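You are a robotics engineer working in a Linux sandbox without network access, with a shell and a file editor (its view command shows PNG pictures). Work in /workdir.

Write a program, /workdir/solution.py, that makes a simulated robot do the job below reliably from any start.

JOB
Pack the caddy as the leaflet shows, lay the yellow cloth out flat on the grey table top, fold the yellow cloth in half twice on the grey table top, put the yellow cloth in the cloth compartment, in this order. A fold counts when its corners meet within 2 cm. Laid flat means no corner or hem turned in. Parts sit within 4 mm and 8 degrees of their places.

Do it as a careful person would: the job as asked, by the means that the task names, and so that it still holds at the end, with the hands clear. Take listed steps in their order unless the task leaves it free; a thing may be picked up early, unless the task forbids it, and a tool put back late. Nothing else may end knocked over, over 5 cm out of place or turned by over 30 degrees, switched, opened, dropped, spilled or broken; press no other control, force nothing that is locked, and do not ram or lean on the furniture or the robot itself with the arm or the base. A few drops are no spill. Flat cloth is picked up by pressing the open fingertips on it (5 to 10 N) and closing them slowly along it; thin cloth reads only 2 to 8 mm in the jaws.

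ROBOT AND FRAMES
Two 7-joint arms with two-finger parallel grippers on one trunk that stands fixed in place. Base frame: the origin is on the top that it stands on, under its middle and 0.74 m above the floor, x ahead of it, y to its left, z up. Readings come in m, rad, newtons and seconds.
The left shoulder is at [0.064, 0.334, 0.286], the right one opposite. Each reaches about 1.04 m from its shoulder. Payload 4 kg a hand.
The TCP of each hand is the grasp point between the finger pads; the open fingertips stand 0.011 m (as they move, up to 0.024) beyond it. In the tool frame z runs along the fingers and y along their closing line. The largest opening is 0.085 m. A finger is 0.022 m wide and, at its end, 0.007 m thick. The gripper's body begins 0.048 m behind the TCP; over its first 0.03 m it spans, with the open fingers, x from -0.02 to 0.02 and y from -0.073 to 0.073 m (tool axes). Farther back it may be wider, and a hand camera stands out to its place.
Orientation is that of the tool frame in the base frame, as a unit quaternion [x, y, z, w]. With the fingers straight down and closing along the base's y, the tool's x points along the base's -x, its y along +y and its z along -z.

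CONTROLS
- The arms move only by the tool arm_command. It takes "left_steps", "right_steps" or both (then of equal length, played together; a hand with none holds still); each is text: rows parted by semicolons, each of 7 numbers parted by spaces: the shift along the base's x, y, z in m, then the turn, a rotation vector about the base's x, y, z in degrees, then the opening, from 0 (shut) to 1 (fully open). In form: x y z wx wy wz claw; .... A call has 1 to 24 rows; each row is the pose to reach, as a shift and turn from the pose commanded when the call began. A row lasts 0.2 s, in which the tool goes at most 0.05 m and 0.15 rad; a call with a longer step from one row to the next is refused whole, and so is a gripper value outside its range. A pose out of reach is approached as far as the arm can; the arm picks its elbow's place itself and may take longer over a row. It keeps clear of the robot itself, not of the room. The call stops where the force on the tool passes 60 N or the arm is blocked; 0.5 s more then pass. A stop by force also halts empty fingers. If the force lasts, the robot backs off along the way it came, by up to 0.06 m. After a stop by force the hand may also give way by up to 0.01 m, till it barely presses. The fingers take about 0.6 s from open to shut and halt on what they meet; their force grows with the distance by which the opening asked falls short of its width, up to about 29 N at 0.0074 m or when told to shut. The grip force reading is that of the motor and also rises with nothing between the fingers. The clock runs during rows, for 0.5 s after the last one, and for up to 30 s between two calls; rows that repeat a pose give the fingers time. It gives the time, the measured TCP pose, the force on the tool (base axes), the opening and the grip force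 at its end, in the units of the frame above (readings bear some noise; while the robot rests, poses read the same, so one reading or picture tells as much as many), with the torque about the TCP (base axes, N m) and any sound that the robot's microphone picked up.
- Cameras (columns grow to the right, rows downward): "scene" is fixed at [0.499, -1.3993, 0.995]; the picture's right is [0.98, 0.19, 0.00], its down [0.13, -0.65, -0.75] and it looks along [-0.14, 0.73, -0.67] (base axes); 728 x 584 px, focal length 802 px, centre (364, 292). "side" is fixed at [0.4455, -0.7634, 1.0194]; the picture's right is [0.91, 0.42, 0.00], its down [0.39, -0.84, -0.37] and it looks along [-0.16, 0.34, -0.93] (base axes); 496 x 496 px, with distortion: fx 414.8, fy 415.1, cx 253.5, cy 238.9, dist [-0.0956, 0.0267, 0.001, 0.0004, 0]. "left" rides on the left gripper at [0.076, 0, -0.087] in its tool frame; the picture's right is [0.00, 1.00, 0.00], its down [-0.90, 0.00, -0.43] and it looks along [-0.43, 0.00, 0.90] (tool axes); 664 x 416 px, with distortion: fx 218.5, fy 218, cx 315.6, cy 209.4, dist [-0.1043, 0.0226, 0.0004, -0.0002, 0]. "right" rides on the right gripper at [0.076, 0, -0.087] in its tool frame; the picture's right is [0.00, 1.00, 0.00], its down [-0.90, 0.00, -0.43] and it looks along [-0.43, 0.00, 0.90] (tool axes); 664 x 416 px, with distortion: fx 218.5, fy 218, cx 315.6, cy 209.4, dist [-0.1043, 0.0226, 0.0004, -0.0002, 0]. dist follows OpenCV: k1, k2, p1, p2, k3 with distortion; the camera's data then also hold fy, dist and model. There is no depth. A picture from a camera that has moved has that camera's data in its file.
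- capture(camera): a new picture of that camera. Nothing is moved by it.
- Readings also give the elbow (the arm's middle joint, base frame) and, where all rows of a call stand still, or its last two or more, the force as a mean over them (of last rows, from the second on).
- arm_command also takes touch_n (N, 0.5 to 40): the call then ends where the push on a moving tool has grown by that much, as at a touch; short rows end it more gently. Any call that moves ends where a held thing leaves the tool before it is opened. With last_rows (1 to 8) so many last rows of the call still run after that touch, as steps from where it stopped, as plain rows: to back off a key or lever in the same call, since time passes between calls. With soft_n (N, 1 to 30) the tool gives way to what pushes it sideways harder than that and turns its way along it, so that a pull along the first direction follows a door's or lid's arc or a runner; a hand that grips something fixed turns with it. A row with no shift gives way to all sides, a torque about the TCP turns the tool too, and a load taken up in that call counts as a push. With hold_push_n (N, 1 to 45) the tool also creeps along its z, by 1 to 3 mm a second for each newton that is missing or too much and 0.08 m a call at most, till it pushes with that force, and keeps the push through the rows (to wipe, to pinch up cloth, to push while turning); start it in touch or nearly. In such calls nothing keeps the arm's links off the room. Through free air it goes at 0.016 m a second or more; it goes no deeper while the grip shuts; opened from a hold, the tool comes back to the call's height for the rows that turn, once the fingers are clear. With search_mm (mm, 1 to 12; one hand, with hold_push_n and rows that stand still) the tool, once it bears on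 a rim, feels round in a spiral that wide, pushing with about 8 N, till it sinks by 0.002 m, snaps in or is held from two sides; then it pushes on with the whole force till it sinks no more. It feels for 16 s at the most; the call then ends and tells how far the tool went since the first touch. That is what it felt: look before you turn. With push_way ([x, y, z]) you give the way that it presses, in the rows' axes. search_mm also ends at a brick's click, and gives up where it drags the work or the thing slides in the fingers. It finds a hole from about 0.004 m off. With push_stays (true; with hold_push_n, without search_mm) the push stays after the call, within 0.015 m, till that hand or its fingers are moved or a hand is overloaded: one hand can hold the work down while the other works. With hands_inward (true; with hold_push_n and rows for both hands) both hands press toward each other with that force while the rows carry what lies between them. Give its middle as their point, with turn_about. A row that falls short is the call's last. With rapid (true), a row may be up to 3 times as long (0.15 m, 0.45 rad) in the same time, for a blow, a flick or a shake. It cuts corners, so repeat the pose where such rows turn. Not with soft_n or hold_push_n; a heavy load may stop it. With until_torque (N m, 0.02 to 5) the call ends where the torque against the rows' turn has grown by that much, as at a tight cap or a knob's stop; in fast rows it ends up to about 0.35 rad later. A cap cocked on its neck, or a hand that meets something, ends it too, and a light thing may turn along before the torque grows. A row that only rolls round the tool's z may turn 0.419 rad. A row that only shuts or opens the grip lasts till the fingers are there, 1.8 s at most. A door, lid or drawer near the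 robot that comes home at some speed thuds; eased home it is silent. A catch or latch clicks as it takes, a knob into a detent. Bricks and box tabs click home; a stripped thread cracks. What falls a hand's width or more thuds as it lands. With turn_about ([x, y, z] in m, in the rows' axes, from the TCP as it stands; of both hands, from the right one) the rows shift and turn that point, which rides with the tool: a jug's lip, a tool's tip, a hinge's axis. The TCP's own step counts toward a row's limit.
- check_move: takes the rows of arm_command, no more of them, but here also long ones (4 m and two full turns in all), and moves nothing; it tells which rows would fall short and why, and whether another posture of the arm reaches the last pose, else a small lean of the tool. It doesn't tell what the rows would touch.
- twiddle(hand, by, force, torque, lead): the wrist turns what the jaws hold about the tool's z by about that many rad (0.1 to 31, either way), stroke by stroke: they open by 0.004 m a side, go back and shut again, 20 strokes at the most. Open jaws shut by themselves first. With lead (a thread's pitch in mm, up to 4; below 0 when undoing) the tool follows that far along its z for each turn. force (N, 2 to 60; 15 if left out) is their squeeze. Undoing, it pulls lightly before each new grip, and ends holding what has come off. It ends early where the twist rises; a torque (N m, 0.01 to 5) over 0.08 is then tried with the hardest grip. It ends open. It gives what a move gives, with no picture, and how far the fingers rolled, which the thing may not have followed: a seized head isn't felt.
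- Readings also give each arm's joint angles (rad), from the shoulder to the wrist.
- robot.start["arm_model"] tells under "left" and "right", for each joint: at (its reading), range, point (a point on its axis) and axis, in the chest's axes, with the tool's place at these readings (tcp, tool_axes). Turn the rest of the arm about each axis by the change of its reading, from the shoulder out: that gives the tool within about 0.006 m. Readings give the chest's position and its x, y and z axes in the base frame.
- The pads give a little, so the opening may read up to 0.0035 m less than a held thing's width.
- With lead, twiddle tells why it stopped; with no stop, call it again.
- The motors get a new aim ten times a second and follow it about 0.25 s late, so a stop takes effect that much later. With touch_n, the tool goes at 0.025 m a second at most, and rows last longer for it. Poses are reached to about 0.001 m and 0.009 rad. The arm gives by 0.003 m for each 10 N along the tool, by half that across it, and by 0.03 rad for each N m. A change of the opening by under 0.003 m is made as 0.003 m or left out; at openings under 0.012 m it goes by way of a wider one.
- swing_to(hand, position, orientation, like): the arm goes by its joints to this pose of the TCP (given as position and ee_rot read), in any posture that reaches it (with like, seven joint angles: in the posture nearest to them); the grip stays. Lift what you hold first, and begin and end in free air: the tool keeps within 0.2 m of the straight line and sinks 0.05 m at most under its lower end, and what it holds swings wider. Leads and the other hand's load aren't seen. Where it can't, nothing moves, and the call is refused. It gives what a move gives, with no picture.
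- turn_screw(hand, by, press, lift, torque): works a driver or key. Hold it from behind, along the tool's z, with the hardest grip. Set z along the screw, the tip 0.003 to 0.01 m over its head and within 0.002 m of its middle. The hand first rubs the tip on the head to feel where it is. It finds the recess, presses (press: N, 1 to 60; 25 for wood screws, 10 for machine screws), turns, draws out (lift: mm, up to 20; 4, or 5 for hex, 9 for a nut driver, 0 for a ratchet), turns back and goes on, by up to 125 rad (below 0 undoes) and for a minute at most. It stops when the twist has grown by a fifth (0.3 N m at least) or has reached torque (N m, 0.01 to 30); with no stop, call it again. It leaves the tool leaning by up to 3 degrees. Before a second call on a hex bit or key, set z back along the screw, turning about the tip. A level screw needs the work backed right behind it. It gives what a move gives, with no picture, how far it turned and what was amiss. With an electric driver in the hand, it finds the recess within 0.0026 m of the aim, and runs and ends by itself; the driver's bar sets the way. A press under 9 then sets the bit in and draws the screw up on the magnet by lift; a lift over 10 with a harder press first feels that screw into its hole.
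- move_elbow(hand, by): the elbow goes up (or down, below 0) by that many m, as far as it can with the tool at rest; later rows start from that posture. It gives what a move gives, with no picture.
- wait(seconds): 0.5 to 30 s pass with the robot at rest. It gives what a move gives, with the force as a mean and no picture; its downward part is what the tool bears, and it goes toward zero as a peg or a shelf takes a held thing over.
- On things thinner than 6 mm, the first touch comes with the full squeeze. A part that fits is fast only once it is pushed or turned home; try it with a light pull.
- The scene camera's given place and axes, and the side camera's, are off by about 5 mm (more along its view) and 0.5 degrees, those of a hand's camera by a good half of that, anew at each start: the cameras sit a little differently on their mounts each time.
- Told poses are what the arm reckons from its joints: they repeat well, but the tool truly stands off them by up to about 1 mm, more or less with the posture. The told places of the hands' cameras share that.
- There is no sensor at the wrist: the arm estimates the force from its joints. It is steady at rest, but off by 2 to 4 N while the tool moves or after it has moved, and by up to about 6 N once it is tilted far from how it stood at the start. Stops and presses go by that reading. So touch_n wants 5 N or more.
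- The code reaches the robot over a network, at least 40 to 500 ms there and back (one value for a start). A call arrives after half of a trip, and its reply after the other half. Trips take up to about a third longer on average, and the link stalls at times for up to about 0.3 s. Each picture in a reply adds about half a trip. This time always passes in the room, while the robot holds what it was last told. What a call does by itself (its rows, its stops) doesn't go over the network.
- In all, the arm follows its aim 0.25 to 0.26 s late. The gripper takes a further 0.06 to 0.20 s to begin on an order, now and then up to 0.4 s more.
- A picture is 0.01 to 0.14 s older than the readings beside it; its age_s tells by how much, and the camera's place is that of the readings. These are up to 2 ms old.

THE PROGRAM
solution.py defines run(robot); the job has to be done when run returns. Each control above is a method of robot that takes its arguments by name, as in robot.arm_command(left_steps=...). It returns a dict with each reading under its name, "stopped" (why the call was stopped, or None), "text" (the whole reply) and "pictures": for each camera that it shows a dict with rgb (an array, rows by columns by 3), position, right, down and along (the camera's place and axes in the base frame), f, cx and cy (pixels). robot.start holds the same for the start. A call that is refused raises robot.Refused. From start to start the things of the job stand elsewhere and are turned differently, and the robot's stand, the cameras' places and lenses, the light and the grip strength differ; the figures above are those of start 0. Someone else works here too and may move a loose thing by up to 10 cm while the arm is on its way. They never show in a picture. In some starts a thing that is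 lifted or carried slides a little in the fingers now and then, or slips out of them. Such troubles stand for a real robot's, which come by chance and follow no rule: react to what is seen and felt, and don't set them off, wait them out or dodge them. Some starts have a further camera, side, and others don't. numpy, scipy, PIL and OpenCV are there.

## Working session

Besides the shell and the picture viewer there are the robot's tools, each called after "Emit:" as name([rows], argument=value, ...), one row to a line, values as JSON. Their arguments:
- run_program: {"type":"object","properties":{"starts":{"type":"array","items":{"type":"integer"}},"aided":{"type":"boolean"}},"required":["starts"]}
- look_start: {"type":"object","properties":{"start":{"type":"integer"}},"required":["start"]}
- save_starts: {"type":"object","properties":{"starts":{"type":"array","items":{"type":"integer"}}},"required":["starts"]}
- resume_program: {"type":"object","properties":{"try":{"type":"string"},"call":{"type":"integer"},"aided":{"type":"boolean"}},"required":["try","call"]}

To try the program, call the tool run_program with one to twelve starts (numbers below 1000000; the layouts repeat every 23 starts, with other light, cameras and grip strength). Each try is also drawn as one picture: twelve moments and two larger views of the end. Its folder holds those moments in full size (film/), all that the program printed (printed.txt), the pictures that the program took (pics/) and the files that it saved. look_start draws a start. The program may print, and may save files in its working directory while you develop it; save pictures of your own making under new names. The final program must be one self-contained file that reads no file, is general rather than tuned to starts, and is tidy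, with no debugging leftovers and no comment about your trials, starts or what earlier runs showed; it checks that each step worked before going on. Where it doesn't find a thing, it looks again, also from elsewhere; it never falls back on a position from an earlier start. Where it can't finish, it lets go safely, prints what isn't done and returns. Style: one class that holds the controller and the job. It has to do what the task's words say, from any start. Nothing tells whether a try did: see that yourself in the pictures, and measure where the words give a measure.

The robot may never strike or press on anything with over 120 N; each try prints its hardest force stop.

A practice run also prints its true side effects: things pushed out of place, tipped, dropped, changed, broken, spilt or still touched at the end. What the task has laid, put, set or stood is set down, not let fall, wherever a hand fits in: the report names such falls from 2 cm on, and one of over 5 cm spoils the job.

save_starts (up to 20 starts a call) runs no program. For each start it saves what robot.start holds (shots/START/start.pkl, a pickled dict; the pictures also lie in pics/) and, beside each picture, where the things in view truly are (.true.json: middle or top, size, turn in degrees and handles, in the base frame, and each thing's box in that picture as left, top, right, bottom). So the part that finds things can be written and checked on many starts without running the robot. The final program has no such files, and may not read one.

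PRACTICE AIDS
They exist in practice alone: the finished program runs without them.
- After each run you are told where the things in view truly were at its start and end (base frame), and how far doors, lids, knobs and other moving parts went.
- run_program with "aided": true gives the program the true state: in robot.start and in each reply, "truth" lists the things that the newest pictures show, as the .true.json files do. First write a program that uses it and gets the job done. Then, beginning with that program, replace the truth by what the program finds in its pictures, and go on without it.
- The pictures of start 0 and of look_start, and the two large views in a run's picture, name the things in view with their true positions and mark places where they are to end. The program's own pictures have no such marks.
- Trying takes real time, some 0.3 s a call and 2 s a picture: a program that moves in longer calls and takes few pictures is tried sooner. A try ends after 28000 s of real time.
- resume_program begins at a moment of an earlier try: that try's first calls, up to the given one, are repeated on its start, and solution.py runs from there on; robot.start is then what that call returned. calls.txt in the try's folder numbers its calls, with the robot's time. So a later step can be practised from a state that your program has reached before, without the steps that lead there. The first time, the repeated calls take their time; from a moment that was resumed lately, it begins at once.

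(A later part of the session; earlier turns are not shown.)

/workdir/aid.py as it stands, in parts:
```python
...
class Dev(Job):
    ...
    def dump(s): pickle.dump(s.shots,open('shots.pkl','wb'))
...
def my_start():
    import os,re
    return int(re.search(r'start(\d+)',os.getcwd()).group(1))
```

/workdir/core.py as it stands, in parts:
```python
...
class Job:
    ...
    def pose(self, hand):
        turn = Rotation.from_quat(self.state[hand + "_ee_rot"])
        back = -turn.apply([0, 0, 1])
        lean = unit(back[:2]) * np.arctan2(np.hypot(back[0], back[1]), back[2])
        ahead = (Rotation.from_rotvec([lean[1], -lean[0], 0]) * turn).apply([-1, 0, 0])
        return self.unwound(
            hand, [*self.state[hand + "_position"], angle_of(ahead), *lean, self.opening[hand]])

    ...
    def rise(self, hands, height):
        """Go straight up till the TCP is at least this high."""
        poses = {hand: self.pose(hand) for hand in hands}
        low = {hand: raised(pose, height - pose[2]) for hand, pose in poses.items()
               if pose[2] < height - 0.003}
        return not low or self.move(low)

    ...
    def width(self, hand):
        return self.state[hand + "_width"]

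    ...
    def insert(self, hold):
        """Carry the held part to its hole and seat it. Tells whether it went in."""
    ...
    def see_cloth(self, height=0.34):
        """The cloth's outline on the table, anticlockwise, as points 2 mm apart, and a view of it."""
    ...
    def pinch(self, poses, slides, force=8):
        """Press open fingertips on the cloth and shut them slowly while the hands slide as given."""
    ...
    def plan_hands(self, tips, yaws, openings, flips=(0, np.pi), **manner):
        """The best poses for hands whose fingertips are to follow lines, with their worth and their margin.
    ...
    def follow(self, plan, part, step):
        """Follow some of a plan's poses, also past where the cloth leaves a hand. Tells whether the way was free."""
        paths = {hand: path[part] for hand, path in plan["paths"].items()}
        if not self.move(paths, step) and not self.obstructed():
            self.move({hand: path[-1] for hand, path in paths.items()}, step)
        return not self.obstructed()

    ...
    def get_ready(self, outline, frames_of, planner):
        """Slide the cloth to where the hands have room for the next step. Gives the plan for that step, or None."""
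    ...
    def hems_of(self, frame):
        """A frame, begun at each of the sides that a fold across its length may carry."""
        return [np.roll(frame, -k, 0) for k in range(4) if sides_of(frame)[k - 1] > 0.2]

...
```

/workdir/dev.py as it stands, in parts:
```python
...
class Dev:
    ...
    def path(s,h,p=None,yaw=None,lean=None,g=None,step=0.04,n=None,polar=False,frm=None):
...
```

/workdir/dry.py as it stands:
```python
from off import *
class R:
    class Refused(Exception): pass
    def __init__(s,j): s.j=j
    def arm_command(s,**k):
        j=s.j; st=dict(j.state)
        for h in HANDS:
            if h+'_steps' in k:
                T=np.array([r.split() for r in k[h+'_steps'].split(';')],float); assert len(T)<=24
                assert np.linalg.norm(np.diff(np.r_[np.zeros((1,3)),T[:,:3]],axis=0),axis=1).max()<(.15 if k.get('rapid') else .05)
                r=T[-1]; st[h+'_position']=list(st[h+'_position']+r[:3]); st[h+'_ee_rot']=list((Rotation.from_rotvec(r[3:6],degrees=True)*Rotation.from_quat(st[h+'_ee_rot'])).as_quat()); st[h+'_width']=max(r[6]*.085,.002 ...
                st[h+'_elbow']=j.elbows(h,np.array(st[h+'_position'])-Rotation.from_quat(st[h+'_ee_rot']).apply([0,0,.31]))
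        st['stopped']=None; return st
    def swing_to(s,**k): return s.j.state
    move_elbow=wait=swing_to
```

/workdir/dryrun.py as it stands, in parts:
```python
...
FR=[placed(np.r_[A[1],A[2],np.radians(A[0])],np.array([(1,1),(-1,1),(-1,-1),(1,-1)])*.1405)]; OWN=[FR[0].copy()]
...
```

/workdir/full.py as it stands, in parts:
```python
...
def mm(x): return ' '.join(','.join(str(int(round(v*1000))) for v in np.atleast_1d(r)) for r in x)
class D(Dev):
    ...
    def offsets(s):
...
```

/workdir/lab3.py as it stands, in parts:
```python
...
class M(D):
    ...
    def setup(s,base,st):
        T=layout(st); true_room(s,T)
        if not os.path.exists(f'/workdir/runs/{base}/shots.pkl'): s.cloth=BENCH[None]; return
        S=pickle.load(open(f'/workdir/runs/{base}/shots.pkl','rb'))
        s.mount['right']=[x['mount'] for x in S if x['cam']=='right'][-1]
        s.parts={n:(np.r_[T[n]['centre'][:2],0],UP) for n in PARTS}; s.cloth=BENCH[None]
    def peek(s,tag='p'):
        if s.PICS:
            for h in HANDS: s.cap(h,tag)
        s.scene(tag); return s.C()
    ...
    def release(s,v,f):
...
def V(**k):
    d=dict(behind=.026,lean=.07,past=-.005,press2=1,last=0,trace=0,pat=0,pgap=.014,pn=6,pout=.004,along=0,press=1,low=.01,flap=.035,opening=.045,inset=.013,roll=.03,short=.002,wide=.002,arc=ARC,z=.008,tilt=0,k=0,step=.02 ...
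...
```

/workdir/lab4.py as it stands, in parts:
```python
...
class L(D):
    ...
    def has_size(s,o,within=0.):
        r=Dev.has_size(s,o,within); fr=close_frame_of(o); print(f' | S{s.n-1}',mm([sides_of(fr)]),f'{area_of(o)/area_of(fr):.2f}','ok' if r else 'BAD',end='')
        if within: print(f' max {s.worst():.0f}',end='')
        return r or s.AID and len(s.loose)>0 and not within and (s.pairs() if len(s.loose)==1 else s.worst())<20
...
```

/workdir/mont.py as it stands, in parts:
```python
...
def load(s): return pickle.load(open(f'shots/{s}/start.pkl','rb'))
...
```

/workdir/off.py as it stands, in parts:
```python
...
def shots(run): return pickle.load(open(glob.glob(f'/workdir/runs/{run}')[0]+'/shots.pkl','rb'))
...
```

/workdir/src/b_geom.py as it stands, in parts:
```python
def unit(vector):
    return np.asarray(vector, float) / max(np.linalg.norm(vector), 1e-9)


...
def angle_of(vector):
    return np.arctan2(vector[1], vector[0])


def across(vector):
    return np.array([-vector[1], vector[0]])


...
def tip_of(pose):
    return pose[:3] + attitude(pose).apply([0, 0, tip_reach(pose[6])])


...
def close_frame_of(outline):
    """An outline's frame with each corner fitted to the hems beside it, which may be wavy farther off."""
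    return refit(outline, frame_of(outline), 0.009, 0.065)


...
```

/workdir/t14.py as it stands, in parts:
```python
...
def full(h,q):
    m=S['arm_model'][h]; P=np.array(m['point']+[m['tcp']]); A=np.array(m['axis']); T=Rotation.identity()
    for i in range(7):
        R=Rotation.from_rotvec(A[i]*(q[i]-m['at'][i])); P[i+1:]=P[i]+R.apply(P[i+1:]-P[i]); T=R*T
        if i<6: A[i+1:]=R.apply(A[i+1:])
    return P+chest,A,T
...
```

Emit:
run_program(starts=[50,51,52,53,54,55,56,57,58,59,60,61], aided=true)

```text
start 50: the program ran to its end; ended at 1028 s after 426 calls; force stops 0; side effects: none; picture: runs/075_start50/film.png
truly, at the start (base frame, m): optics caddy middle [0.51, -0.428, 0.014], turned -43.0 degrees; air blower middle [0.586, -0.728, 0.049], turned 102.0 degrees; lens cleaner bottle middle [0.38, -0.513, 0.044], turned 51.0 degrees; swab tube middle [0.49, -0.661, 0.04], turned 163.0 degrees; lens brush middle [0.348, -0.3, 0.037], turned -99.0 degrees; magnifying loupe middle [0.302, -0.489, 0.022], turned -118.0 degrees; blue cover glass pot middle [0.194, -0.457, 0.018], turned -148.0 degrees; orange cover glass pot middle [0.408, -0.575, 0.018], turned -14.0 degrees; yellow cloth middle [0.179, -0.233, 0.017], its own corners [[0.105, -0.177, 0.001], [0.201, -0.192, 0.015], [0.313, -0.252, 0.001], [0.159, -0.301, 0.001]], 24% lying open; grey table top top [0.354, -0.212, 0.0], turned -45.0 degrees; cloth compartment top [0.465, -0.386, 0.006], turned -43.0 degrees; leaflet middle [0.59, -0.125, 0.133], turned -45.0 degrees
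truly, at the end (base frame, m): optics caddy middle [0.51, -0.428, 0.014], turned -43.0 degrees; air blower middle [0.586, -0.728, 0.049], turned 102.0 degrees; lens cleaner bottle middle [0.38, -0.513, 0.044], turned 51.0 degrees; swab tube middle [0.49, -0.661, 0.04], turned 163.0 degrees; lens brush middle [0.348, -0.3, 0.037], turned -99.0 degrees; magnifying loupe middle [0.302, -0.489, 0.022], turned -118.0 degrees; blue cover glass pot middle [0.194, -0.457, 0.018], turned -148.0 degrees; orange cover glass pot middle [0.408, -0.575, 0.018], turned -14.0 degrees; yellow cloth middle [0.207, -0.043, 0.002], its own corners [[0.302, -0.221, 0.001], [0.051, -0.132, 0.001], [0.117, 0.127, 0.018], [0.373, 0.045, 0.016]], 98% lying open; grey table top top [0.354, -0.212, 0.0], turned -45.0 degrees; cloth compartment top [0.465, -0.386, 0.006], turned -43.0 degrees; leaflet middle [0.59, -0.125, 0.133], turned -45.0 degrees
 24a 46A 46A 92g28> 91g25s 92g19X 97g13s 97g13s 96g13F 79A 98g15> 96g19X 97g14s 97g10s 98g6
flat[201] S14 sides 274 278 285 279 z 1 11 1 1 >6
f1[211]519s m8 p 0.0 0.1 w21,15 lying 0.00 z 86,65 | -10,-11,3 7,-2,10 | -6,-9,2 21,0,3  | S16 282,141,280,151 0.96 BAD 49A 53A 29a 35A 61A 95g19> 93g22X 96g16s 96g16F 82A 94g16> 94g15XNot done: lay out, fold and stow the cloth (time cap).
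 end 1028s

start 51: the program ran to its end; ended at 1023 s after 460 calls; force stops 0; side effects: none; picture: runs/075_start51/film.png
truly, at the start (base frame, m): optics caddy middle [0.548, -0.486, 0.014], turned 133.0 degrees; air blower middle [0.5, -0.669, 0.049], turned -67.0 degrees; lens cleaner bottle middle [0.324, -0.576, 0.044], turned -158.0 degrees; swab tube middle [0.438, -0.599, 0.04], turned 111.0 degrees; lens brush middle [0.275, -0.471, 0.037], turned -96.0 degrees; magnifying loupe middle [0.241, -0.37, 0.022], turned 165.0 degrees; blue cover glass pot middle [0.39, -0.674, 0.018], turned 20.0 degrees; orange cover glass pot middle [0.639, -0.719, 0.018], turned -130.0 degrees; yellow cloth middle [0.17, -0.23, 0.016], its own corners [[0.115, -0.227, 0.001], [0.176, -0.221, 0.001], [0.299, -0.22, 0.001], [0.159, -0.3, 0.001]], 23% lying open; grey table top top [0.354, -0.212, 0.0], turned -45.0 degrees; cloth compartment top [0.59, -0.532, 0.006], turned 133.0 degrees; leaflet middle [0.619, -0.211, 0.133], turned -41.0 degrees
truly, at the end (base frame, m): optics caddy middle [0.548, -0.486, 0.014], turned 133.0 degrees; air blower middle [0.5, -0.669, 0.049], turned -67.0 degrees; lens cleaner bottle middle [0.324, -0.576, 0.044], turned -158.0 degrees; swab tube middle [0.438, -0.599, 0.04], turned 111.0 degrees; lens brush middle [0.275, -0.471, 0.037], turned -96.0 degrees; magnifying loupe middle [0.241, -0.37, 0.022], turned 165.0 degrees; blue cover glass pot middle [0.39, -0.674, 0.018], turned 20.0 degrees; orange cover glass pot middle [0.639, -0.719, 0.018], turned -130.0 degrees; yellow cloth middle [0.257, 0.104, 0.002], its own corners [[0.445, 0.034, 0.005], [0.192, -0.076, 0.009], [0.069, 0.173, 0.001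], [0.299, 0.237, 0.001]], 95% lying open; grey table top top [0.354, -0.212, 0.0], turned -45.0 degrees; cloth compartment top [0.59, -0.532, 0.006], turned 133.0 degrees; leaflet middle [0.619, -0.21, 0.133], turned -41.0 degrees
 22A 30a 62A 84A 96g16s 96g8P 98g6
flat[111] S6 sides 284 278 279 278 z 1 5 1 1 >9
f1[122]286s m16 p 0.1 0.0 w26,19 lying 0.00 z 65,63 | -33,1,13 -42,-6,10 | -2,0,8 5,-4,10  | S8 287,138,284,137 1.03 ok >-69 >-5
f2[165]378s m4 p 0.3 0.1 w19,19 lying 0.25 z 65,1 MISS | S11 288,122,283,138 1.07 BAD 49A 45A 44a 34A 44a 42a 36a 36A 37A 52A 95g25> 80A 80A 80A 81A 95g33> 90g49s 91g44s 94g36sNot done: lay out, fold and stow the cloth (time cap).
 end 1023s

start 52: the program ran to its end; ended at 1019 s after 372 calls; force stops 0; side effects: none; picture: runs/075_start52/film.png
truly, at the start (base frame, m): optics caddy middle [0.532, -0.46, 0.014], turned -45.0 degrees; air blower middle [0.535, -0.745, 0.049], turned -173.0 degrees; lens cleaner bottle middle [0.463, -0.64, 0.044], turned 133.0 degrees; swab tube middle [0.384, -0.512, 0.04], turned -163.0 degrees; lens brush middle [0.236, -0.466, 0.037], turned -119.0 degrees; magnifying loupe middle [0.131, -0.394, 0.022], turned 152.0 degrees; blue cover glass pot middle [0.305, -0.569, 0.018], turned 68.0 degrees; orange cover glass pot middle [0.295, -0.34, 0.018], turned -112.0 degrees; yellow cloth middle [0.118, -0.204, 0.017], its own corners [[0.025, -0.216, 0.001], [0.093, -0.181, 0.001], [0.237, -0.16, 0.001], [0.152, -0.244, 0.001]], 21% lying open; grey table top top [0.354, -0.212, 0.0], turned -45.0 degrees; cloth compartment top [0.489, -0.416, 0.006], turned -45.0 degrees; leaflet middle [0.6, -0.172, 0.133], turned -47.0 degrees
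truly, at the end (base frame, m): optics caddy middle [0.532, -0.46, 0.014], turned -45.0 degrees; air blower middle [0.535, -0.745, 0.049], turned -173.0 degrees; lens cleaner bottle middle [0.463, -0.64, 0.044], turned 133.0 degrees; swab tube middle [0.384, -0.512, 0.04], turned -163.0 degrees; lens brush middle [0.236, -0.466, 0.037], turned -119.0 degrees; magnifying loupe middle [0.131, -0.394, 0.022], turned 152.0 degrees; blue cover glass pot middle [0.305, -0.569, 0.018], turned 68.0 degrees; orange cover glass pot middle [0.295, -0.34, 0.018], turned -112.0 degrees; yellow cloth middle [0.219, -0.045, 0.002], its own corners [[0.097, 0.092, 0.022], [0.095, -0.153, 0.012], [0.35, -0.197, 0.001], [0.365, 0.073, 0.018]], 96% lying open; grey table top top [0.354, -0.212, 0.0], turned -45.0 degrees; cloth compartment top [0.489, -0.416, 0.006], turned -45.0 degrees; leaflet middle [0.602, -0.172, 0.133], turned -47.0 degrees
 20a 40A 50A 85A 95g27> 95g28s 97g24s 97g23F 76A 73A! 37a 36a 29a 31a 29a 41A 53A 52A 94g29> 93g29s 93g22s 93g20X 96g21s 96g18s 96g19XNot done: lay out, fold and stow the cloth (time cap).
 end 1019s

start 53: the program ran to its end; ended at 1006 s after 423 calls; force stops 0; side effects: none; picture: runs/075_start53/film.png
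truly, at the start (base frame, m): optics caddy middle [0.519, -0.446, 0.014], turned -46.0 degrees; air blower middle [0.253, -0.414, 0.049], turned -16.0 degrees; lens cleaner bottle middle [0.33, -0.328, 0.044], turned -40.0 degrees; swab tube middle [0.347, -0.594, 0.04], turned 163.0 degrees; lens brush middle [0.278, -0.559, 0.037], turned 138.0 degrees; magnifying loupe middle [0.231, -0.494, 0.022], turned -160.0 degrees; blue cover glass pot middle [0.429, -0.647, 0.018], turned -55.0 degrees; orange cover glass pot middle [0.363, -0.508, 0.018], turned 6.0 degrees; yellow cloth middle [0.169, -0.144, 0.018], its own corners [[0.097, -0.094, 0.001], [0.172, -0.12, 0.001], [0.295, -0.178, 0.001], [0.146, -0.207, 0.001]], 22% lying open; grey table top top [0.354, -0.212, 0.0], turned -45.0 degrees; cloth compartment top [0.476, -0.402, 0.006], turned -46.0 degrees; leaflet middle [0.622, -0.189, 0.133], turned -49.0 degrees
truly, at the end (base frame, m): optics caddy middle [0.519, -0.446, 0.014], turned -46.0 degrees; air blower middle [0.253, -0.414, 0.049], turned -16.0 degrees; lens cleaner bottle middle [0.33, -0.328, 0.044], turned -40.0 degrees; swab tube middle [0.347, -0.594, 0.04], turned 163.0 degrees; lens brush middle [0.278, -0.559, 0.037], turned 138.0 degrees; magnifying loupe middle [0.231, -0.494, 0.022], turned -160.0 degrees; blue cover glass pot middle [0.429, -0.647, 0.018], turned -55.0 degrees; orange cover glass pot middle [0.363, -0.508, 0.018], turned 6.0 degrees; yellow cloth middle [0.267, -0.024, 0.004], its own corners [[0.369, -0.138, 0.005], [0.348, -0.134, 0.01], [0.3, 0.125, 0.011], [0.316, 0.118, 0.007]], 49% lying open; grey table top top [0.354, -0.212, 0.0], turned -45.0 degrees; cloth compartment top [0.476, -0.402, 0.006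], turned -46.0 degrees; leaflet middle [0.622, -0.189, 0.133], turned -49.0 degrees
 22a 36A 43A 46a 33a 36a 38A 43A 92g30> 91g21X 94g19X 97g7P 98g7s 98g2
flat[208] S13 sides 283 277 282 280 z 6 9 1 2 >17
f1[217]534s m15 p 0.0 0.0 w32,26 lying 0.00 z 60,70 | -44,14,1 -58,-41,13 | 14,10,12 -60,-42,12  | S15 272,127,280,134 0.98 BAD 44A 49A 32a 37A 49A 76A 96g11s 96g5
flat[367] S23 sides 278 280 280 275 z 6 5 1 7 >13
f1[377]902s m28 p 0.1 0.0 w19,19 lying 0.00 z 75,64 | -22,-15,14 -23,9,16 | -16,-10,8 -15,10,11  | S25 300,140,285,130 1.03 BAD >-73 >-6Not done: lay out, fold and stow the cloth (time cap).
 end 1006s

start 54: the program ran to its end; ended at 1030 s after 421 calls; force stops 0; side effects: none; picture: runs/075_start54/film.png
truly, at the start (base frame, m): optics caddy middle [0.501, -0.44, 0.014], turned -47.0 degrees; air blower middle [0.644, -0.646, 0.049], turned 70.0 degrees; lens cleaner bottle middle [0.356, -0.508, 0.044], turned -176.0 degrees; swab tube middle [0.228, -0.43, 0.04], turned -159.0 degrees; lens brush middle [0.451, -0.688, 0.037], turned -91.0 degrees; magnifying loupe middle [0.321, -0.588, 0.022], turned -53.0 degrees; blue cover glass pot middle [0.209, -0.365, 0.018], turned -42.0 degrees; orange cover glass pot middle [0.376, -0.654, 0.018], turned -74.0 degrees; yellow cloth middle [0.145, -0.167, 0.018], its own corners [[0.084, -0.135, 0.001], [0.142, -0.139, 0.008], [0.267, -0.221, 0.001], [0.146, -0.207, 0.004]], 19% lying open; grey table top top [0.354, -0.212, 0.0], turned -45.0 degrees; cloth compartment top [0.459, -0.394, 0.006], turned -47.0 degrees; leaflet middle [0.669, -0.234, 0.133], turned -50.0 degrees
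truly, at the end (base frame, m): optics caddy middle [0.501, -0.44, 0.014], turned -47.0 degrees; air blower middle [0.644, -0.646, 0.049], turned 70.0 degrees; lens cleaner bottle middle [0.356, -0.508, 0.044], turned -176.0 degrees; swab tube middle [0.228, -0.43, 0.04], turned -159.0 degrees; lens brush middle [0.451, -0.688, 0.037], turned -91.0 degrees; magnifying loupe middle [0.321, -0.588, 0.022], turned -53.0 degrees; blue cover glass pot middle [0.209, -0.365, 0.018], turned -42.0 degrees; orange cover glass pot middle [0.376, -0.654, 0.018], turned -74.0 degrees; yellow cloth middle [0.314, -0.126, 0.003], its own corners [[0.475, -0.016, 0.001], [0.206, 0.024, 0.01], [0.161, -0.247, 0.001], [0.389, -0.206, 0.002]], 89% lying open; grey table top top [0.354, -0.212, 0.0], turned -45.0 degrees; cloth compartment top [0.459, -0.394, 0.006], turned -47.0 degrees; leaflet middle [0.669, -0.234, 0.133], turned -50.0 degrees
 18a 36A 49A 50A 61A 95g21> 94g21X 97g14s 97g14F 35a 50A 55a 45A 68A 78A 96g22> 92g28s 94g23s 95g23F 75A 90g28> 90g22s 96g17s 96g13P 98g11s 98g12F 73A 71ANot done: lay out, fold and stow the cloth (time cap).
 end 1030s

start 55: the program ran to its end; ended at 1014 s after 393 calls; force stops 0; side effects: none; picture: runs/075_start55/film.png
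truly, at the start (base frame, m): optics caddy middle [0.518, -0.438, 0.014], turned -48.0 degrees; air blower middle [0.532, -0.684, 0.049], turned 76.0 degrees; lens cleaner bottle middle [0.212, -0.45, 0.044], turned -111.0 degrees; swab tube middle [0.479, -0.723, 0.04], turned 127.0 degrees; lens brush middle [0.271, -0.471, 0.037], turned 41.0 degrees; magnifying loupe middle [0.207, -0.537, 0.022], turned -85.0 degrees; blue cover glass pot middle [0.465, -0.636, 0.018], turned -145.0 degrees; orange cover glass pot middle [0.396, -0.555, 0.018], turned -142.0 degrees; yellow cloth middle [0.143, -0.167, 0.019], its own corners [[0.059, -0.178, 0.001], [0.142, -0.197, 0.001], [0.278, -0.154, 0.001], [0.154, -0.221, 0.001]], 21% lying open; grey table top top [0.354, -0.212, 0.0], turned -45.0 degrees; cloth compartment top [0.477, -0.392, 0.006], turned -48.0 degrees; leaflet middle [0.646, -0.212, 0.133], turned -51.0 degrees
truly, at the end (base frame, m): optics caddy middle [0.518, -0.438, 0.014], turned -48.0 degrees; air blower middle [0.532, -0.684, 0.049], turned 76.0 degrees; lens cleaner bottle middle [0.212, -0.45, 0.044], turned -111.0 degrees; swab tube middle [0.479, -0.723, 0.04], turned 127.0 degrees; lens brush middle [0.271, -0.471, 0.037], turned 41.0 degrees; magnifying loupe middle [0.207, -0.537, 0.022], turned -85.0 degrees; blue cover glass pot middle [0.465, -0.636, 0.018], turned -145.0 degrees; orange cover glass pot middle [0.396, -0.555, 0.018], turned -142.0 degrees; yellow cloth middle [0.241, -0.041, 0.003], its own corners [[0.328, -0.216, 0.006], [0.072, -0.123, 0.001], [0.145, 0.132, 0.003], [0.406, 0.054, 0.003]], 94% lying open; grey table top top [0.354, -0.212, 0.0], turned -45.0 degrees; cloth compartment top [0.477, -0.392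, 0.006], turned -48.0 degrees; leaflet middle [0.646, -0.212, 0.133], turned -51.0 degrees
 21A 38a 42A 40A 87A 96g8> 96g8s 96g6
flat[128] S7 sides 282 280 283 279 z 1 3 1 1
f1[128]324s m34 p 0.2 0.0 w15,15 lying 0.00 z 66,65 | 6,-9,8 -14,4,16 | 10,-10,9 -9,5,12  | S8 291,142,287,137 1.02 ok >-59
f2[163]405s m4 p 0.3 0.1 w15,20 lying 0.16 z 2,69 MISS | S10 264,130,276,137 1.07 BAD 47A 48a 36a 35a 34a 47A 63A 60A 57a 43A 56A 72A 95g14>Not done: lay out, fold and stow the cloth (time cap).
 end 1014s

start 56: the program ran to its end; ended at 1017 s after 426 calls; force stops 0; side effects: none; picture: runs/075_start56/film.png
truly, at the start (base frame, m): optics caddy middle [0.411, -0.376, 0.014], turned -43.0 degrees; air blower middle [0.587, -0.709, 0.049], turned -5.0 degrees; lens cleaner bottle middle [0.244, -0.449, 0.044], turned -147.0 degrees; swab tube middle [0.284, -0.53, 0.04], turned 171.0 degrees; lens brush middle [0.486, -0.725, 0.037], turned 168.0 degrees; magnifying loupe middle [0.356, -0.573, 0.022], turned 50.0 degrees; blue cover glass pot middle [0.412, -0.653, 0.018], turned 136.0 degrees; orange cover glass pot middle [0.624, -0.533, 0.018], turned -45.0 degrees; yellow cloth middle [0.145, -0.157, 0.017], its own corners [[0.065, -0.112, 0.001], [0.135, -0.14, 0.001], [0.273, -0.175, 0.001], [0.136, -0.218, 0.001]], 22% lying open; grey table top top [0.354, -0.212, 0.0], turned -45.0 degrees; cloth compartment top [0.366, -0.334, 0.006], turned -43.0 degrees; leaflet middle [0.571, -0.115, 0.133], turned -42.0 degrees
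truly, at the end (base frame, m): optics caddy middle [0.411, -0.376, 0.014], turned -43.0 degrees; air blower middle [0.587, -0.709, 0.049], turned -5.0 degrees; lens cleaner bottle middle [0.244, -0.449, 0.044], turned -147.0 degrees; swab tube middle [0.284, -0.53, 0.04], turned 171.0 degrees; lens brush middle [0.486, -0.725, 0.037], turned 168.0 degrees; magnifying loupe middle [0.356, -0.573, 0.022], turned 50.0 degrees; blue cover glass pot middle [0.412, -0.653, 0.018], turned 136.0 degrees; orange cover glass pot middle [0.624, -0.533, 0.018], turned -45.0 degrees; yellow cloth middle [0.2, -0.098, 0.003], its own corners [[0.088, -0.152, 0.002], [0.282, -0.159, 0.002], [0.335, 0.039, 0.006], [0.054, 0.019, 0.009]], 79% lying open; grey table top top [0.354, -0.212, 0.0], turned -45.0 degrees; cloth compartment top [0.366, -0.334, 0.006], turned -43.0 degrees; leaflet middle [0.571, -0.115, 0.133], turned -42.0 degrees
 21a 44A 55A 81A 85A 97g7> 95g9P 97g7
flat[130] S7 sides 286 284 274 279 z 1 1 1 1 >0
f1[141]350s m9 p 0.2 0.0 w16,19 lying 0.00 z 65,63 | -8,-4,16 -17,-8,14 | 1,-3,12 -7,-3,12  | S9 287,141,287,134 1.01 BAD >94 >26
f2[201]468s m4 p 0.2 0.1 w35,19 lying 0.00 z 65,82 | 0,-1,6 0,1,1 -53,-30,6 -49,-36,24 max 54 | 0,-1,2 0,1,1 16,11,16 41,14,1 max 42  | S12 124,161,148,157 1.04 BAD 28a 26a 34A 59A 90g28> 90g27s 92g16P 96g14P 97g7s 97g7
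flat[340] S22 sides 278 278 281 278 z 5 1 3 1 >9 >10
f1[358]867s m9 p 0.0 0.2 w19,19 lying 0.24 z 65,64 MISS | S25 286,268,262,251 1.06 BAD 93g20> 93g21s 94g19s 94g18FNot done: lay out, fold and stow the cloth (time cap).
 end 1017s

start 57: the program ran to its end; ended at 1032 s after 460 calls; force stops 0; side effects: none; picture: runs/075_start57/film.png
truly, at the start (base frame, m): optics caddy middle [0.477, -0.429, 0.014], turned -43.0 degrees; air blower middle [0.28, -0.481, 0.049], turned -8.0 degrees; lens cleaner bottle middle [0.452, -0.686, 0.044], turned 139.0 degrees; swab tube middle [0.381, -0.656, 0.04], turned -22.0 degrees; lens brush middle [0.527, -0.665, 0.037], turned 41.0 degrees; magnifying loupe middle [0.181, -0.444, 0.022], turned -2.0 degrees; blue cover glass pot middle [0.343, -0.607, 0.018], turned -133.0 degrees; orange cover glass pot middle [0.663, -0.68, 0.018], turned -84.0 degrees; yellow cloth middle [0.16, -0.147, 0.017], its own corners [[0.073, -0.16, 0.001], [0.14, -0.139, 0.001], [0.288, -0.116, 0.001], [0.18, -0.174, 0.012]], 19% lying open; grey table top top [0.354, -0.212, 0.0], turned -45.0 degrees; cloth compartment top [0.432, -0.386, 0.006], turned -43.0 degrees; leaflet middle [0.601, -0.227, 0.133], turned -46.0 degrees
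truly, at the end (base frame, m): optics caddy middle [0.477, -0.429, 0.014], turned -43.0 degrees; air blower middle [0.28, -0.481, 0.049], turned -8.0 degrees; lens cleaner bottle middle [0.452, -0.686, 0.044], turned 139.0 degrees; swab tube middle [0.381, -0.656, 0.04], turned -22.0 degrees; lens brush middle [0.527, -0.665, 0.037], turned 41.0 degrees; magnifying loupe middle [0.181, -0.444, 0.022], turned -2.0 degrees; blue cover glass pot middle [0.343, -0.607, 0.018], turned -133.0 degrees; orange cover glass pot middle [0.663, -0.68, 0.018], turned -84.0 degrees; yellow cloth middle [0.226, -0.079, 0.007], its own corners [[0.153, -0.147, 0.013], [0.221, -0.13, 0.001], [0.204, 0.07, 0.006], [0.204, 0.055, 0.02]], 41% lying open; grey table top top [0.354, -0.212, 0.0], turned -45.0 degrees; cloth compartment top [0.432, -0.386, 0.006], turned -43.0 degrees; leaflet middle [0.601, -0.227, 0.133], turned -46.0 degrees
 19A 62A 97g10> 96g12X 99g5
flat[73] S4 sides 284 285 284 278 z 1 1 1 1 >9
f1[84]194s m12 p 0.1 0.0 w19,19 lying 0.03 z 64,64 | -20,0,19 -13,3,19 | -11,0,13 -2,5,10  | S6 295,140,288,142 0.99 ok >-82
f2[120]273s m6 p 0.2 0.2 w19,19 lying 0.01 z 65,20 | 0,4,1 0,-4,7 -2,1,18 -121,-119,11 max 174 | 0,4,1 0,-4,4 2,2,10 -97,-127,10 max 164  | S8 146,145,144,147 1.00 ok
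stow[146] >0 | S10 149,131,123,147 1.02 BAD max 184 K 74,47,12 64,51,19 71,62,27 -60,-67,15 max 184 redo 24A 20a 34A 64A 93g17> 93g13X 97g7
flat[263] S17 sides 274 284 284 273 z 2 8 2 1 >9
f1[272]614s m16 p 0.1 0.0 w19,19 lying 0.15 z 65,65 MISS | S19 273,281,281,248 1.02 BAD 91g23> 92g22s 93g13P 96g10s 96g9
flat[325] S24 sides 279 276 276 279 z 1 7 2 1
f1[325]724s m19 p 0.2 0.0 w16,19 lying 0.05 z 65,64 | -21,-3,19 -29,-2,20 | -9,-2,14 -18,-1,16  | S25 293,142,284,143 0.99 ok >86
f2[359]802s m8 p 0.2 0.2 w13,29 lying 0.11 z 2,76 MISS | S27 142,268,126,283 1.01 BAD 46A 42A 43a 43A 38aNot done: lay out, fold and stow the cloth (time cap).
 end 1032s

start 58: the program ran to its end; ended at 1017 s after 420 calls; force stops 0; side effects: none; picture: runs/075_start58/film.png
truly, at the start (base frame, m): optics caddy middle [0.52, -0.439, 0.014], turned -47.0 degrees; air blower middle [0.649, -0.655, 0.049], turned -101.0 degrees; lens cleaner bottle middle [0.267, -0.437, 0.044], turned 1.0 degrees; swab tube middle [0.18, -0.441, 0.04], turned -17.0 degrees; lens brush middle [0.328, -0.527, 0.037], turned -32.0 degrees; magnifying loupe middle [0.197, -0.368, 0.022], turned 10.0 degrees; blue cover glass pot middle [0.237, -0.503, 0.018], turned 150.0 degrees; orange cover glass pot middle [0.448, -0.645, 0.018], turned 112.0 degrees; yellow cloth middle [0.196, -0.173, 0.018], its own corners [[0.107, -0.186, 0.001], [0.173, -0.155, 0.001], [0.326, -0.14, 0.001], [0.212, -0.205, 0.007]], 20% lying open; grey table top top [0.354, -0.212, 0.0], turned -45.0 degrees; cloth compartment top [0.478, -0.394, 0.006], turned -47.0 degrees; leaflet middle [0.58, -0.13, 0.133], turned -45.0 degrees
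truly, at the end (base frame, m): optics caddy middle [0.52, -0.439, 0.014], turned -47.0 degrees; air blower middle [0.649, -0.655, 0.049], turned -101.0 degrees; lens cleaner bottle middle [0.267, -0.437, 0.044], turned 1.0 degrees; swab tube middle [0.18, -0.441, 0.04], turned -17.0 degrees; lens brush middle [0.328, -0.527, 0.037], turned -32.0 degrees; magnifying loupe middle [0.197, -0.368, 0.022], turned 10.0 degrees; blue cover glass pot middle [0.237, -0.503, 0.018], turned 150.0 degrees; orange cover glass pot middle [0.448, -0.645, 0.018], turned 112.0 degrees; yellow cloth middle [0.21, -0.01, 0.004], its own corners [[0.347, 0.092, 0.012], [0.126, 0.141, 0.007], [0.046, -0.111, 0.001], [0.223, -0.145, 0.005]], 77% lying open; grey table top top [0.354, -0.212, 0.0], turned -45.0 degrees; cloth compartment top [0.478, -0.394, 0.006], turned -47.0 degrees; leaflet middle [0.58, -0.13, 0.133], turned -45.0 degrees
 19A 26a 27a 55A 49A 84A 88g26> 87g26s 88g22P 89g26F 69A 82A 92g22> 93g19X 96g10s 96g10A 98g16> 97g10s 97g7
flat[291] S18 sides 277 275 284 279 z 11 5 1 1 >15 >4
f1[309]764s m10 p 0.0 0.1 w20,17 lying 0.00 z 66,75 | -25,18,18 11,-16,5 | -15,18,8 15,-19,2  | S21 300,142,295,139 0.97 BAD 50A 52A 56A 57ANot done: lay out, fold and stow the cloth (time cap).
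 end 1017s

start 59: the program ran to its end; ended at 1025 s after 401 calls; force stops 0; side effects: none; picture: runs/075_start59/film.png
truly, at the start (base frame, m): optics caddy middle [0.505, -0.438, 0.014], turned -50.0 degrees; air blower middle [0.58, -0.691, 0.049], turned 110.0 degrees; lens cleaner bottle middle [0.262, -0.354, 0.044], turned 55.0 degrees; swab tube middle [0.517, -0.723, 0.04], turned -164.0 degrees; lens brush middle [0.392, -0.668, 0.037], turned -77.0 degrees; magnifying loupe middle [0.156, -0.416, 0.022], turned -71.0 degrees; blue cover glass pot middle [0.325, -0.488, 0.018], turned 129.0 degrees; orange cover glass pot middle [0.405, -0.595, 0.018], turned -96.0 degrees; yellow cloth middle [0.14, -0.243, 0.016], its own corners [[0.083, -0.2, 0.001], [0.145, -0.255, 0.002], [0.269, -0.294, 0.001], [0.124, -0.297, 0.001]], 21% lying open; grey table top top [0.354, -0.212, 0.0], turned -45.0 degrees; cloth compartment top [0.466, -0.391, 0.006], turned -50.0 degrees; leaflet middle [0.653, -0.217, 0.133], turned -47.0 degrees
truly, at the end (base frame, m): optics caddy middle [0.506, -0.438, 0.014], turned -50.0 degrees; air blower middle [0.58, -0.691, 0.049], turned 110.0 degrees; lens cleaner bottle middle [0.262, -0.354, 0.044], turned 55.0 degrees; swab tube middle [0.517, -0.723, 0.04], turned -164.0 degrees; lens brush middle [0.392, -0.668, 0.037], turned -77.0 degrees; magnifying loupe middle [0.156, -0.416, 0.022], turned -71.0 degrees; blue cover glass pot middle [0.325, -0.488, 0.018], turned 129.0 degrees; orange cover glass pot middle [0.405, -0.595, 0.018], turned -96.0 degrees; yellow cloth middle [0.224, -0.122, 0.013], its own corners [[0.283, -0.044, 0.013], [0.252, -0.025, 0.005], [0.252, -0.017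, 0.004], [0.22, -0.204, 0.03]], 19% lying open; grey table top top [0.354, -0.212, 0.0], turned -45.0 degrees; cloth compartment top [0.466, -0.391, 0.006], turned -50.0 degrees; leaflet middle [0.653, -0.217, 0.133], turned -47.0 degrees
 21a 46A 41A 67A 95g11> 94g11X 96g7s 96g7
flat[119] S7 sides 278 274 271 282 z 1 1 13 5 >8
f1[128]324s m29 p 0.0 0.1 w19,19 lying 0.00 z 63,64 | -46,3,5 -70,4,3 | -16,-1,16 -10,5,17  | S9 287,139,291,136 1.02 ok >-45
f2[162]400s m5 p 0.1 0.3 w19,30 lying 0.00 z 66,47 | 3,-3,11 -3,3,2 -19,-6,21 -100,-118,14 max 146 | 3,-2,7 -3,2,3 -1,-3,14 -100,-121,9 max 148  | S11 145,147,145,141 1.00 ok
stow[191] | S12 151,137,111,138 1.06 BAD max 162 K -64,69,31 -55,73,14 -58,66,9 59,-36,15 max 162 redo 23a 20A 15a 14a 19a 18a 18a 17a 17a 17a 19a 19aNot done: lay out, fold and stow the cloth (time cap).
 end 1025s

start 60: the program ran to its end; ended at 1044 s after 427 calls; force stops 0; side effects: none; picture: runs/075_start60/film.png
truly, at the start (base frame, m): optics caddy middle [0.485, -0.4, 0.014], turned -44.0 degrees; air blower middle [0.571, -0.626, 0.049], turned -153.0 degrees; lens cleaner bottle middle [0.343, -0.595, 0.044], turned -175.0 degrees; swab tube middle [0.519, -0.694, 0.04], turned 105.0 degrees; lens brush middle [0.416, -0.567, 0.037], turned -106.0 degrees; magnifying loupe middle [0.265, -0.398, 0.022], turned 43.0 degrees; blue cover glass pot middle [0.552, -0.766, 0.018], turned 135.0 degrees; orange cover glass pot middle [0.322, -0.508, 0.018], turned -165.0 degrees; yellow cloth middle [0.192, -0.175, 0.017], its own corners [[0.122, -0.129, 0.001], [0.193, -0.181, 0.001], [0.316, -0.208, 0.001], [0.193, -0.228, 0.001]], 21% lying open; grey table top top [0.354, -0.212, 0.0], turned -45.0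 degrees; cloth compartment top [0.44, -0.357, 0.006], turned -44.0 degrees; leaflet middle [0.558, -0.142, 0.133], turned -40.0 degrees
truly, at the end (base frame, m): optics caddy middle [0.485, -0.4, 0.014], turned -44.0 degrees; air blower middle [0.571, -0.626, 0.049], turned -153.0 degrees; lens cleaner bottle middle [0.343, -0.595, 0.044], turned -175.0 degrees; swab tube middle [0.519, -0.694, 0.04], turned 105.0 degrees; lens brush middle [0.416, -0.567, 0.037], turned -106.0 degrees; magnifying loupe middle [0.265, -0.398, 0.022], turned 43.0 degrees; blue cover glass pot middle [0.552, -0.766, 0.018], turned 135.0 degrees; orange cover glass pot middle [0.322, -0.508, 0.018], turned -165.0 degrees; yellow cloth middle [0.187, 0.112, 0.002], its own corners [[0.149, -0.086, 0.004], [0.357, 0.078, 0.001], [0.223, 0.309, 0.005], [-0.001, 0.154, 0.001]], 96% lying open; grey table top top [0.354, -0.212, 0.0], turned -45.0 degrees; cloth compartment top [0.44, -0.357, 0.006], turned -44.0 degrees; leaflet middle [0.558, -0.142, 0.133], turned -40.0 degrees
 21a 35A 48A 83A 94g32> 94g33s 95g30s 95g32F 62A 82A 82A 71A 78A 96g7> 96g8P 98g5
flat[255] S15 sides 275 285 279 284 z 1 3 1 1 >14
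f1[266]666s m2 p 0.2 0.1 w17,17 lying 0.00 z 65,65 | 5,-16,22 -13,5,15 | 9,-13,12 0,4,10  | S17 295,141,293,142 0.95 ok >106
f2[305]760s m4 p 0.1 0.3 w21,17 lying 0.20 z 88,1 MISS | S19 287,142,274,144 0.99 ok >-0
f2[330]822s m0 p 0.1 0.2 w17,23 lying 0.00 z 75,1 | -2,0,1 2,0,7 -5,4,9 -109,-117,21 max 156 | -2,-1,1 2,1,3 -6,6,4 -81,-122,13 max 145  | S21 135,153,135,145 1.02 BAD 25a 46A 88g27> 92g21s 93g17PNot done: lay out, fold and stow the cloth (time cap).
 end 1044s

start 61: the program ran to its end; ended at 1011 s after 463 calls; force stops 0; side effects: none; picture: runs/075_start61/film.png
truly, at the start (base frame, m): optics caddy middle [0.517, -0.444, 0.014], turned -45.0 degrees; air blower middle [0.416, -0.566, 0.049], turned 168.0 degrees; lens cleaner bottle middle [0.306, -0.334, 0.044], turned 116.0 degrees; swab tube middle [0.61, -0.705, 0.04], turned -43.0 degrees; lens brush middle [0.169, -0.359, 0.037], turned -110.0 degrees; magnifying loupe middle [0.304, -0.582, 0.022], turned -10.0 degrees; blue cover glass pot middle [0.326, -0.469, 0.018], turned 83.0 degrees; orange cover glass pot middle [0.466, -0.688, 0.018], turned 113.0 degrees; yellow cloth middle [0.19, -0.188, 0.021], its own corners [[0.112, -0.167, 0.001], [0.188, -0.192, 0.001], [0.319, -0.215, 0.001], [0.167, -0.176, 0.052]], 18% lying open; grey table top top [0.354, -0.212, 0.0], turned -45.0 degrees; cloth compartment top [0.474, -0.4, 0.006], turned -45.0 degrees; leaflet middle [0.59, -0.16, 0.133], turned -52.0 degrees
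truly, at the end (base frame, m): optics caddy middle [0.517, -0.444, 0.014], turned -45.0 degrees; air blower middle [0.416, -0.566, 0.049], turned 168.0 degrees; lens cleaner bottle middle [0.306, -0.334, 0.044], turned 116.0 degrees; swab tube middle [0.61, -0.705, 0.04], turned -43.0 degrees; lens brush middle [0.169, -0.359, 0.037], turned -110.0 degrees; magnifying loupe middle [0.304, -0.582, 0.022], turned -10.0 degrees; blue cover glass pot middle [0.326, -0.469, 0.018], turned 83.0 degrees; orange cover glass pot middle [0.466, -0.688, 0.018], turned 113.0 degrees; yellow cloth middle [0.19, -0.021, 0.002], its own corners [[0.337, 0.108, 0.006], [0.32, -0.173, 0.001], [0.04, -0.144, 0.003], [0.069, 0.104, 0.013]], 95% lying open; grey table top top [0.354, -0.212, 0.0], turned -45.0 degrees; cloth compartment top [0.474, -0.4, 0.006], turned -45.0 degrees; leaflet middle [0.59, -0.16, 0.133], turned -52.0 degrees
 18a 40A 56A 86g44> 85A 89g45> 90g47s 91g37s 85A 93g42> 91g43s 92g46F 59a 33A 53A 81A 86g66> 86A 89g60> 89g62s 89g63F 62A 76A 91g56> 89g63s 92g35s 93g23P 93g29X 95g17P 95g18XNot done: lay out, fold and stow the cloth (time cap).
 end 1011s
```

```bash
cd /workdir; cat hook3.py; cat > lab5.py <<'EOF'
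"""folding by the middle line"""
from lab3 import *
class N(M):
    def plan_fold(s,frame,v):
        forward,line=unit(frame[2:].sum(0)-frame[:2].sum(0)),unit(frame[1]-frame[0]); lines=[]
        L=CLOTH_SIDE/2-v.opening/2
        keys=[(0,0),(0,.03),(0,L+v.clear),*[(x,L+z) for x,z in v.sweep],*v.end]
        for a,b,inward in((frame[0],frame[3],line),(frame[1],frame[2],-line)):
            start=(a+b)/2+v.inset*inward+v.bias*forward
            lines.append(np.array([[*(start+x*forward-(k>1)*v.wide*inward),z] for k,(x,z) in enumerate(keys)]))
        n=len(keys); leans=np.outer(np.r_[np.zeros(n-2),v.tilt/2,v.tilt],forward)
        yaws=dict.fromkeys(HANDS,np.full(n,angle_of(across(forward)))); op=dict.fromkeys(HANDS,[v.opening,*[0]*(n-1)])
        worth,margin,paths=max((s.plan_hands(dict(zip(h,lines)),yaws,op,steady=True,leans=leans) for h in(HANDS,HANDS[::-1])),key=lambda p:p[0])
        return dict(worth=worth,margin=margin,paths=paths,frame=frame,forward=forward)
    def offs(s):
        C=s.C(); f=s.plan['forward']; far=[i for i in range(4) if i not in s.near]
        return s.offsets() 
    def one(s,o,v):
        if len(s.loose)==0 and v.k is not None:
            plan=sorted((s.plan_fold(fr,v) for fr in s.hems_of(close_frame_of(o))),key=lambda p:-p['worth'])[v.k]
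        else: plan=s.get_ready(o,s.hems_of,lambda fr:s.plan_fold(fr,v))
        if plan is None or plan['margin']<-.003: print('noplan',plan and plan['margin']); return None
        s.plan=plan; C=s.C(); f=plan['forward']; P=plan['paths']; s.near=[i for i in range(4) if (C[i,:2]-plan['frame'].mean(0))@f<0]; s.C0=C; far=[i for i in range(4) if i not in s.near]
        print(f"\nf{len(s.loose)+1} m{plan['margin']*1000:.0f} p",*[f"{np.hypot(*p[0][4:6]):.1f}" for p in P.values()],end='')
        s.pinch({h:p[0] for h,p in P.items()},dict.fromkeys(HANDS,np.zeros(2)),v.force)
        s.follow(plan,slice(1,2),.02); print(' w',mm([[s.width(h)*10 for h in HANDS]]),end='')
        if s.PICS: s.peek('low')
        s.follow(plan,slice(2,3),.02); C=s.peek('hang'); mid=(tip_of(s.pose('left'))+tip_of(s.pose('right')))/2
        print(' hang',mm(np.c_[(C-mid)[:,:2]@f,(C-mid)[:,:2]@across(f),C[:,2]][s.near+far]),end='')
        s.follow(plan,slice(3,None),v.step); s.loose.append(-f); s.peek('held'); print(' | held',s.offsets(),end='')
        s.release(v,f); s.rise(HANDS,HOVER); s.peek('free'); print(' | free',s.offsets(),end='')
        s.cloth=(plan['frame'].mean(0)+f*(v.end[-1][0]-.06))[None]
        o,_=s.see_cloth(); s.has_size(o); return o
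def Q(**k): return V(**{**dict(opening=.04,inset=.014,bias=0,clear=.02,sweep=[(-.1,.02),(.0,-.03)],end=[(.08,.025),(.115,.01),(.13,.007)],wide=.002,force=8,gap=.02,out=.03,keep=1,fwd=.01),**k})
def go(robot,base,vs,**k):
    d=N(robot); vars(d).update(k)
    try:
        d.setup(base,my_start()); o,_=d.see_cloth()
        for v in vs:
            if o is not None: o=d.one(o,v) if not callable(v) else v(d,o)
    except Exception: traceback.print_exc()
    print(f" end {d.state['time']:.0f}s"); d.dump()
EOF
cat > solution.py <<'EOF'
import sys; sys.path.insert(0,'/workdir')
from lab5 import *
def run(robot): go(robot,'063_start47',[Q(),Q(k=None,opening=.05,inset=.02)],PICS=True)
EOF
cat > hook5.py <<'EOF'
import lab5
_r=lab5.N.release
def rel(d,v,f):
    _r(d,v,f); m=FR[0].mean(0); sh=f*v.end[-1][0]
    for X,k in((FR,1),(OWN,2)): X[0]=X[0]-k*np.outer(np.maximum((X[0]-m)@f,0),f)+sh-f*0
lab5.N.release=rel
EOF
RUN=76 HOOK=/workdir/hook5.py python3 dryrun.py 47 -10 .25 .02
```

```text
import lab3
def _rel(s,v,f,_r=lab3.M.release):
    _r(s,v,f); m=FR[0].mean(0)
    for X,k in((FR,1),(OWN,2)): X[0]=X[0]-k*np.outer(np.minimum((X[0]-m)@f,0),f)
lab3.M.release=_rel

f1 m29 p 0.0 0.1 w 20,20 hang -140,142,50 -140,-139,50 141,-139,50 141,142,50 | held -281,0,50 -281,0,50 | free 0,0,50 0,0,50 | S1 281,140,281,141 1.00 ok >-50
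f2 m8 p 0.2 0.2 w 20,20 hang -140,70,50 -140,70,50 141,70,50 141,70,50 | held 0,0,50 0,0,50 -281,0,50 -281,0,50 max 281 | free 0,0,50 0,0,50 0,0,50 0,0,50 max 0 | S3 141,140,140,141 1.00 ok end 0s
```

Emit:
resume_program(try="063_start47", call=91, aided=true)

```text
start 47: the program ran to its end; ended at 346 s after 67 calls; force stops 0; side effects: none; picture: runs/076_start47/film.png
truly, at the start (base frame, m): optics caddy middle [0.478, -0.413, 0.014], turned -44.0 degrees; air blower middle [0.458, -0.642, 0.049], turned -95.0 degrees; lens cleaner bottle middle [0.391, -0.681, 0.044], turned -72.0 degrees; swab tube middle [0.394, -0.546, 0.04], turned 126.0 degrees; lens brush middle [0.202, -0.426, 0.037], turned -111.0 degrees; magnifying loupe middle [0.222, -0.365, 0.022], turned 23.0 degrees; blue cover glass pot middle [0.315, -0.522, 0.018], turned 127.0 degrees; orange cover glass pot middle [0.558, -0.744, 0.018], turned -14.0 degrees; yellow cloth middle [0.204, -0.168, 0.019], its own corners [[0.109, -0.147, 0.001], [0.204, -0.171, 0.001], [0.333, -0.166, 0.001], [0.2, -0.229, 0.001]], 21% lying open; grey table top top [0.354, -0.212, 0.0], turned -45.0 degrees; cloth compartment top [0.433, -0.37, 0.006], turned -44.0 degrees; leaflet middle [0.634, -0.201, 0.133], turned -47.0 degrees
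truly, at the end (base frame, m): optics caddy middle [0.478, -0.413, 0.014], turned -44.0 degrees; air blower middle [0.458, -0.642, 0.049], turned -95.0 degrees; lens cleaner bottle middle [0.391, -0.681, 0.044], turned -72.0 degrees; swab tube middle [0.394, -0.546, 0.04], turned 126.0 degrees; lens brush middle [0.202, -0.426, 0.037], turned -111.0 degrees; magnifying loupe middle [0.222, -0.365, 0.022], turned 23.0 degrees; blue cover glass pot middle [0.315, -0.522, 0.018], turned 127.0 degrees; orange cover glass pot middle [0.558, -0.744, 0.018], turned -14.0 degrees; yellow cloth middle [0.277, -0.108, 0.005], its own corners [[0.239, -0.033, 0.014], [0.293, -0.009, 0.001], [0.28, -0.013, 0.002], [0.229, -0.03, 0.001]], 29% lying open; grey table top top [0.354, -0.212, 0.0], turned -45.0 degrees; cloth compartment top [0.433, -0.37, 0.006], turned -44.0 degrees

f1 m32 p 0.0 0.1 w 20,20 hang -2,-131,14 -6,149,14 4,-139,19 -7,138,13 | held -11,-5,1 -3,11,1 | free -11,-5,1 -3,11,1 | S1 290,144,286,143 1.00 ok >-37
f2 m4 p 0.1 0.2 w 29,96 hang -18,39,1 3,76,24 18,67,8 33,33,1 | held 12,25,2 -12,-25,1 -2,-20,14 18,37,1 max 68 | free 12,25,2 -12,-25,1 -3,-19,14 18,37,1 max 67 | S3 140,138,187,180 0.92 BAD end 346s
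```

```bash
cd /workdir; cat pv.py | head -30; python3 - <<'EOF'
import pickle
S=pickle.load(open('runs/076_start47/shots.pkl','rb'))
print([(i,s['cam'],s['tag']) for i,s in enumerate(S)])
EOF
```

```text
"""pv.py run[,run] tagregex cam(s) size cols [span]: crops round the cloth"""
import sys,re,pickle,glob,cv2,numpy as np
runs=sys.argv[1].split(','); rx=sys.argv[2]; cams=sys.argv[3].split(','); size=int(sys.argv[4]); cols=int(sys.argv[5]); span=float(sys.argv[6]) if len(sys.argv)>6 else .2
T=[]
for r in runs:
  for dd in sorted(glob.glob('runs/'+r.replace('/','_start')+('' if '/' in r else '_*'))):
    for s in pickle.load(open(dd+'/shots.pkl','rb')):
        if s['cam'] not in cams or not re.fullmatch(rx,s['tag']): continue
        p=s['pic']; c=[t for t in s['truth'] or [] if t['name']=='yellow cloth']
        if not c: continue
        P=np.array(c[0]['centre'])-p['position']; z=P@p['along']; u=p['cx']+p['f']*(P@p['right'])/z; v=p['cy']+p['f']*(P@p['down'])/z
        h=min(p['f']*span/z,210); M=np.array([[2*h/size,0,u-h],[0,2*h/size,v-h]])
        im=cv2.warpAffine(np.ascontiguousarray(p['rgb']),M,(size,size),flags=cv2.INTER_CUBIC|cv2.WARP_INVERSE_MAP)
        cv2.putText(im,dd[5:].replace('_start','/')+' '+s['tag'],(3,12),0,.42,(255,0,0),1); T.append(im)
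while len(T)%cols: T.append(T[0]*0)
cv2.imwrite('v/a.png',np.vstack([np.hstack(T[i:i+cols]) for i in range(0,len(T),cols)])[...,::-1])
[(0, 'right', 'S0'), (1, 'left', 'low'), (2, 'right', 'low'), (3, 'scene', 'low'), (4, 'left', 'hang'), (5, 'right', 'hang'), (6, 'scene', 'hang'), (7, 'left', 'held'), (8, 'right', 'held'), (9, 'scene', 'held'), (10, 'left', 'free'), (11, 'right', 'free'), (12, 'scene', 'free'), (13, 'right', 'S1'), (14, 'right', 'S2'), (15, 'left', 'low'), (16, 'right', 'low'), (17, 'scene', 'low'), (18, 'left', 'hang'), (19, 'right', 'hang'), (20, 'scene', 'hang'), (21, 'left', 'held'), (22, 'right', 'held'), (23, 'scene', 'held'), (24, 'left', 'free'), (25, 'right', 'free'), (26, 'scene', 'free'), (27, 'right', 'S3')]
```

```bash
cd /workdir; python3 pv.py 076/47 'S.|low|hang|held|free' left,right,scene 240 7 .19
```

```text
(no output)
```

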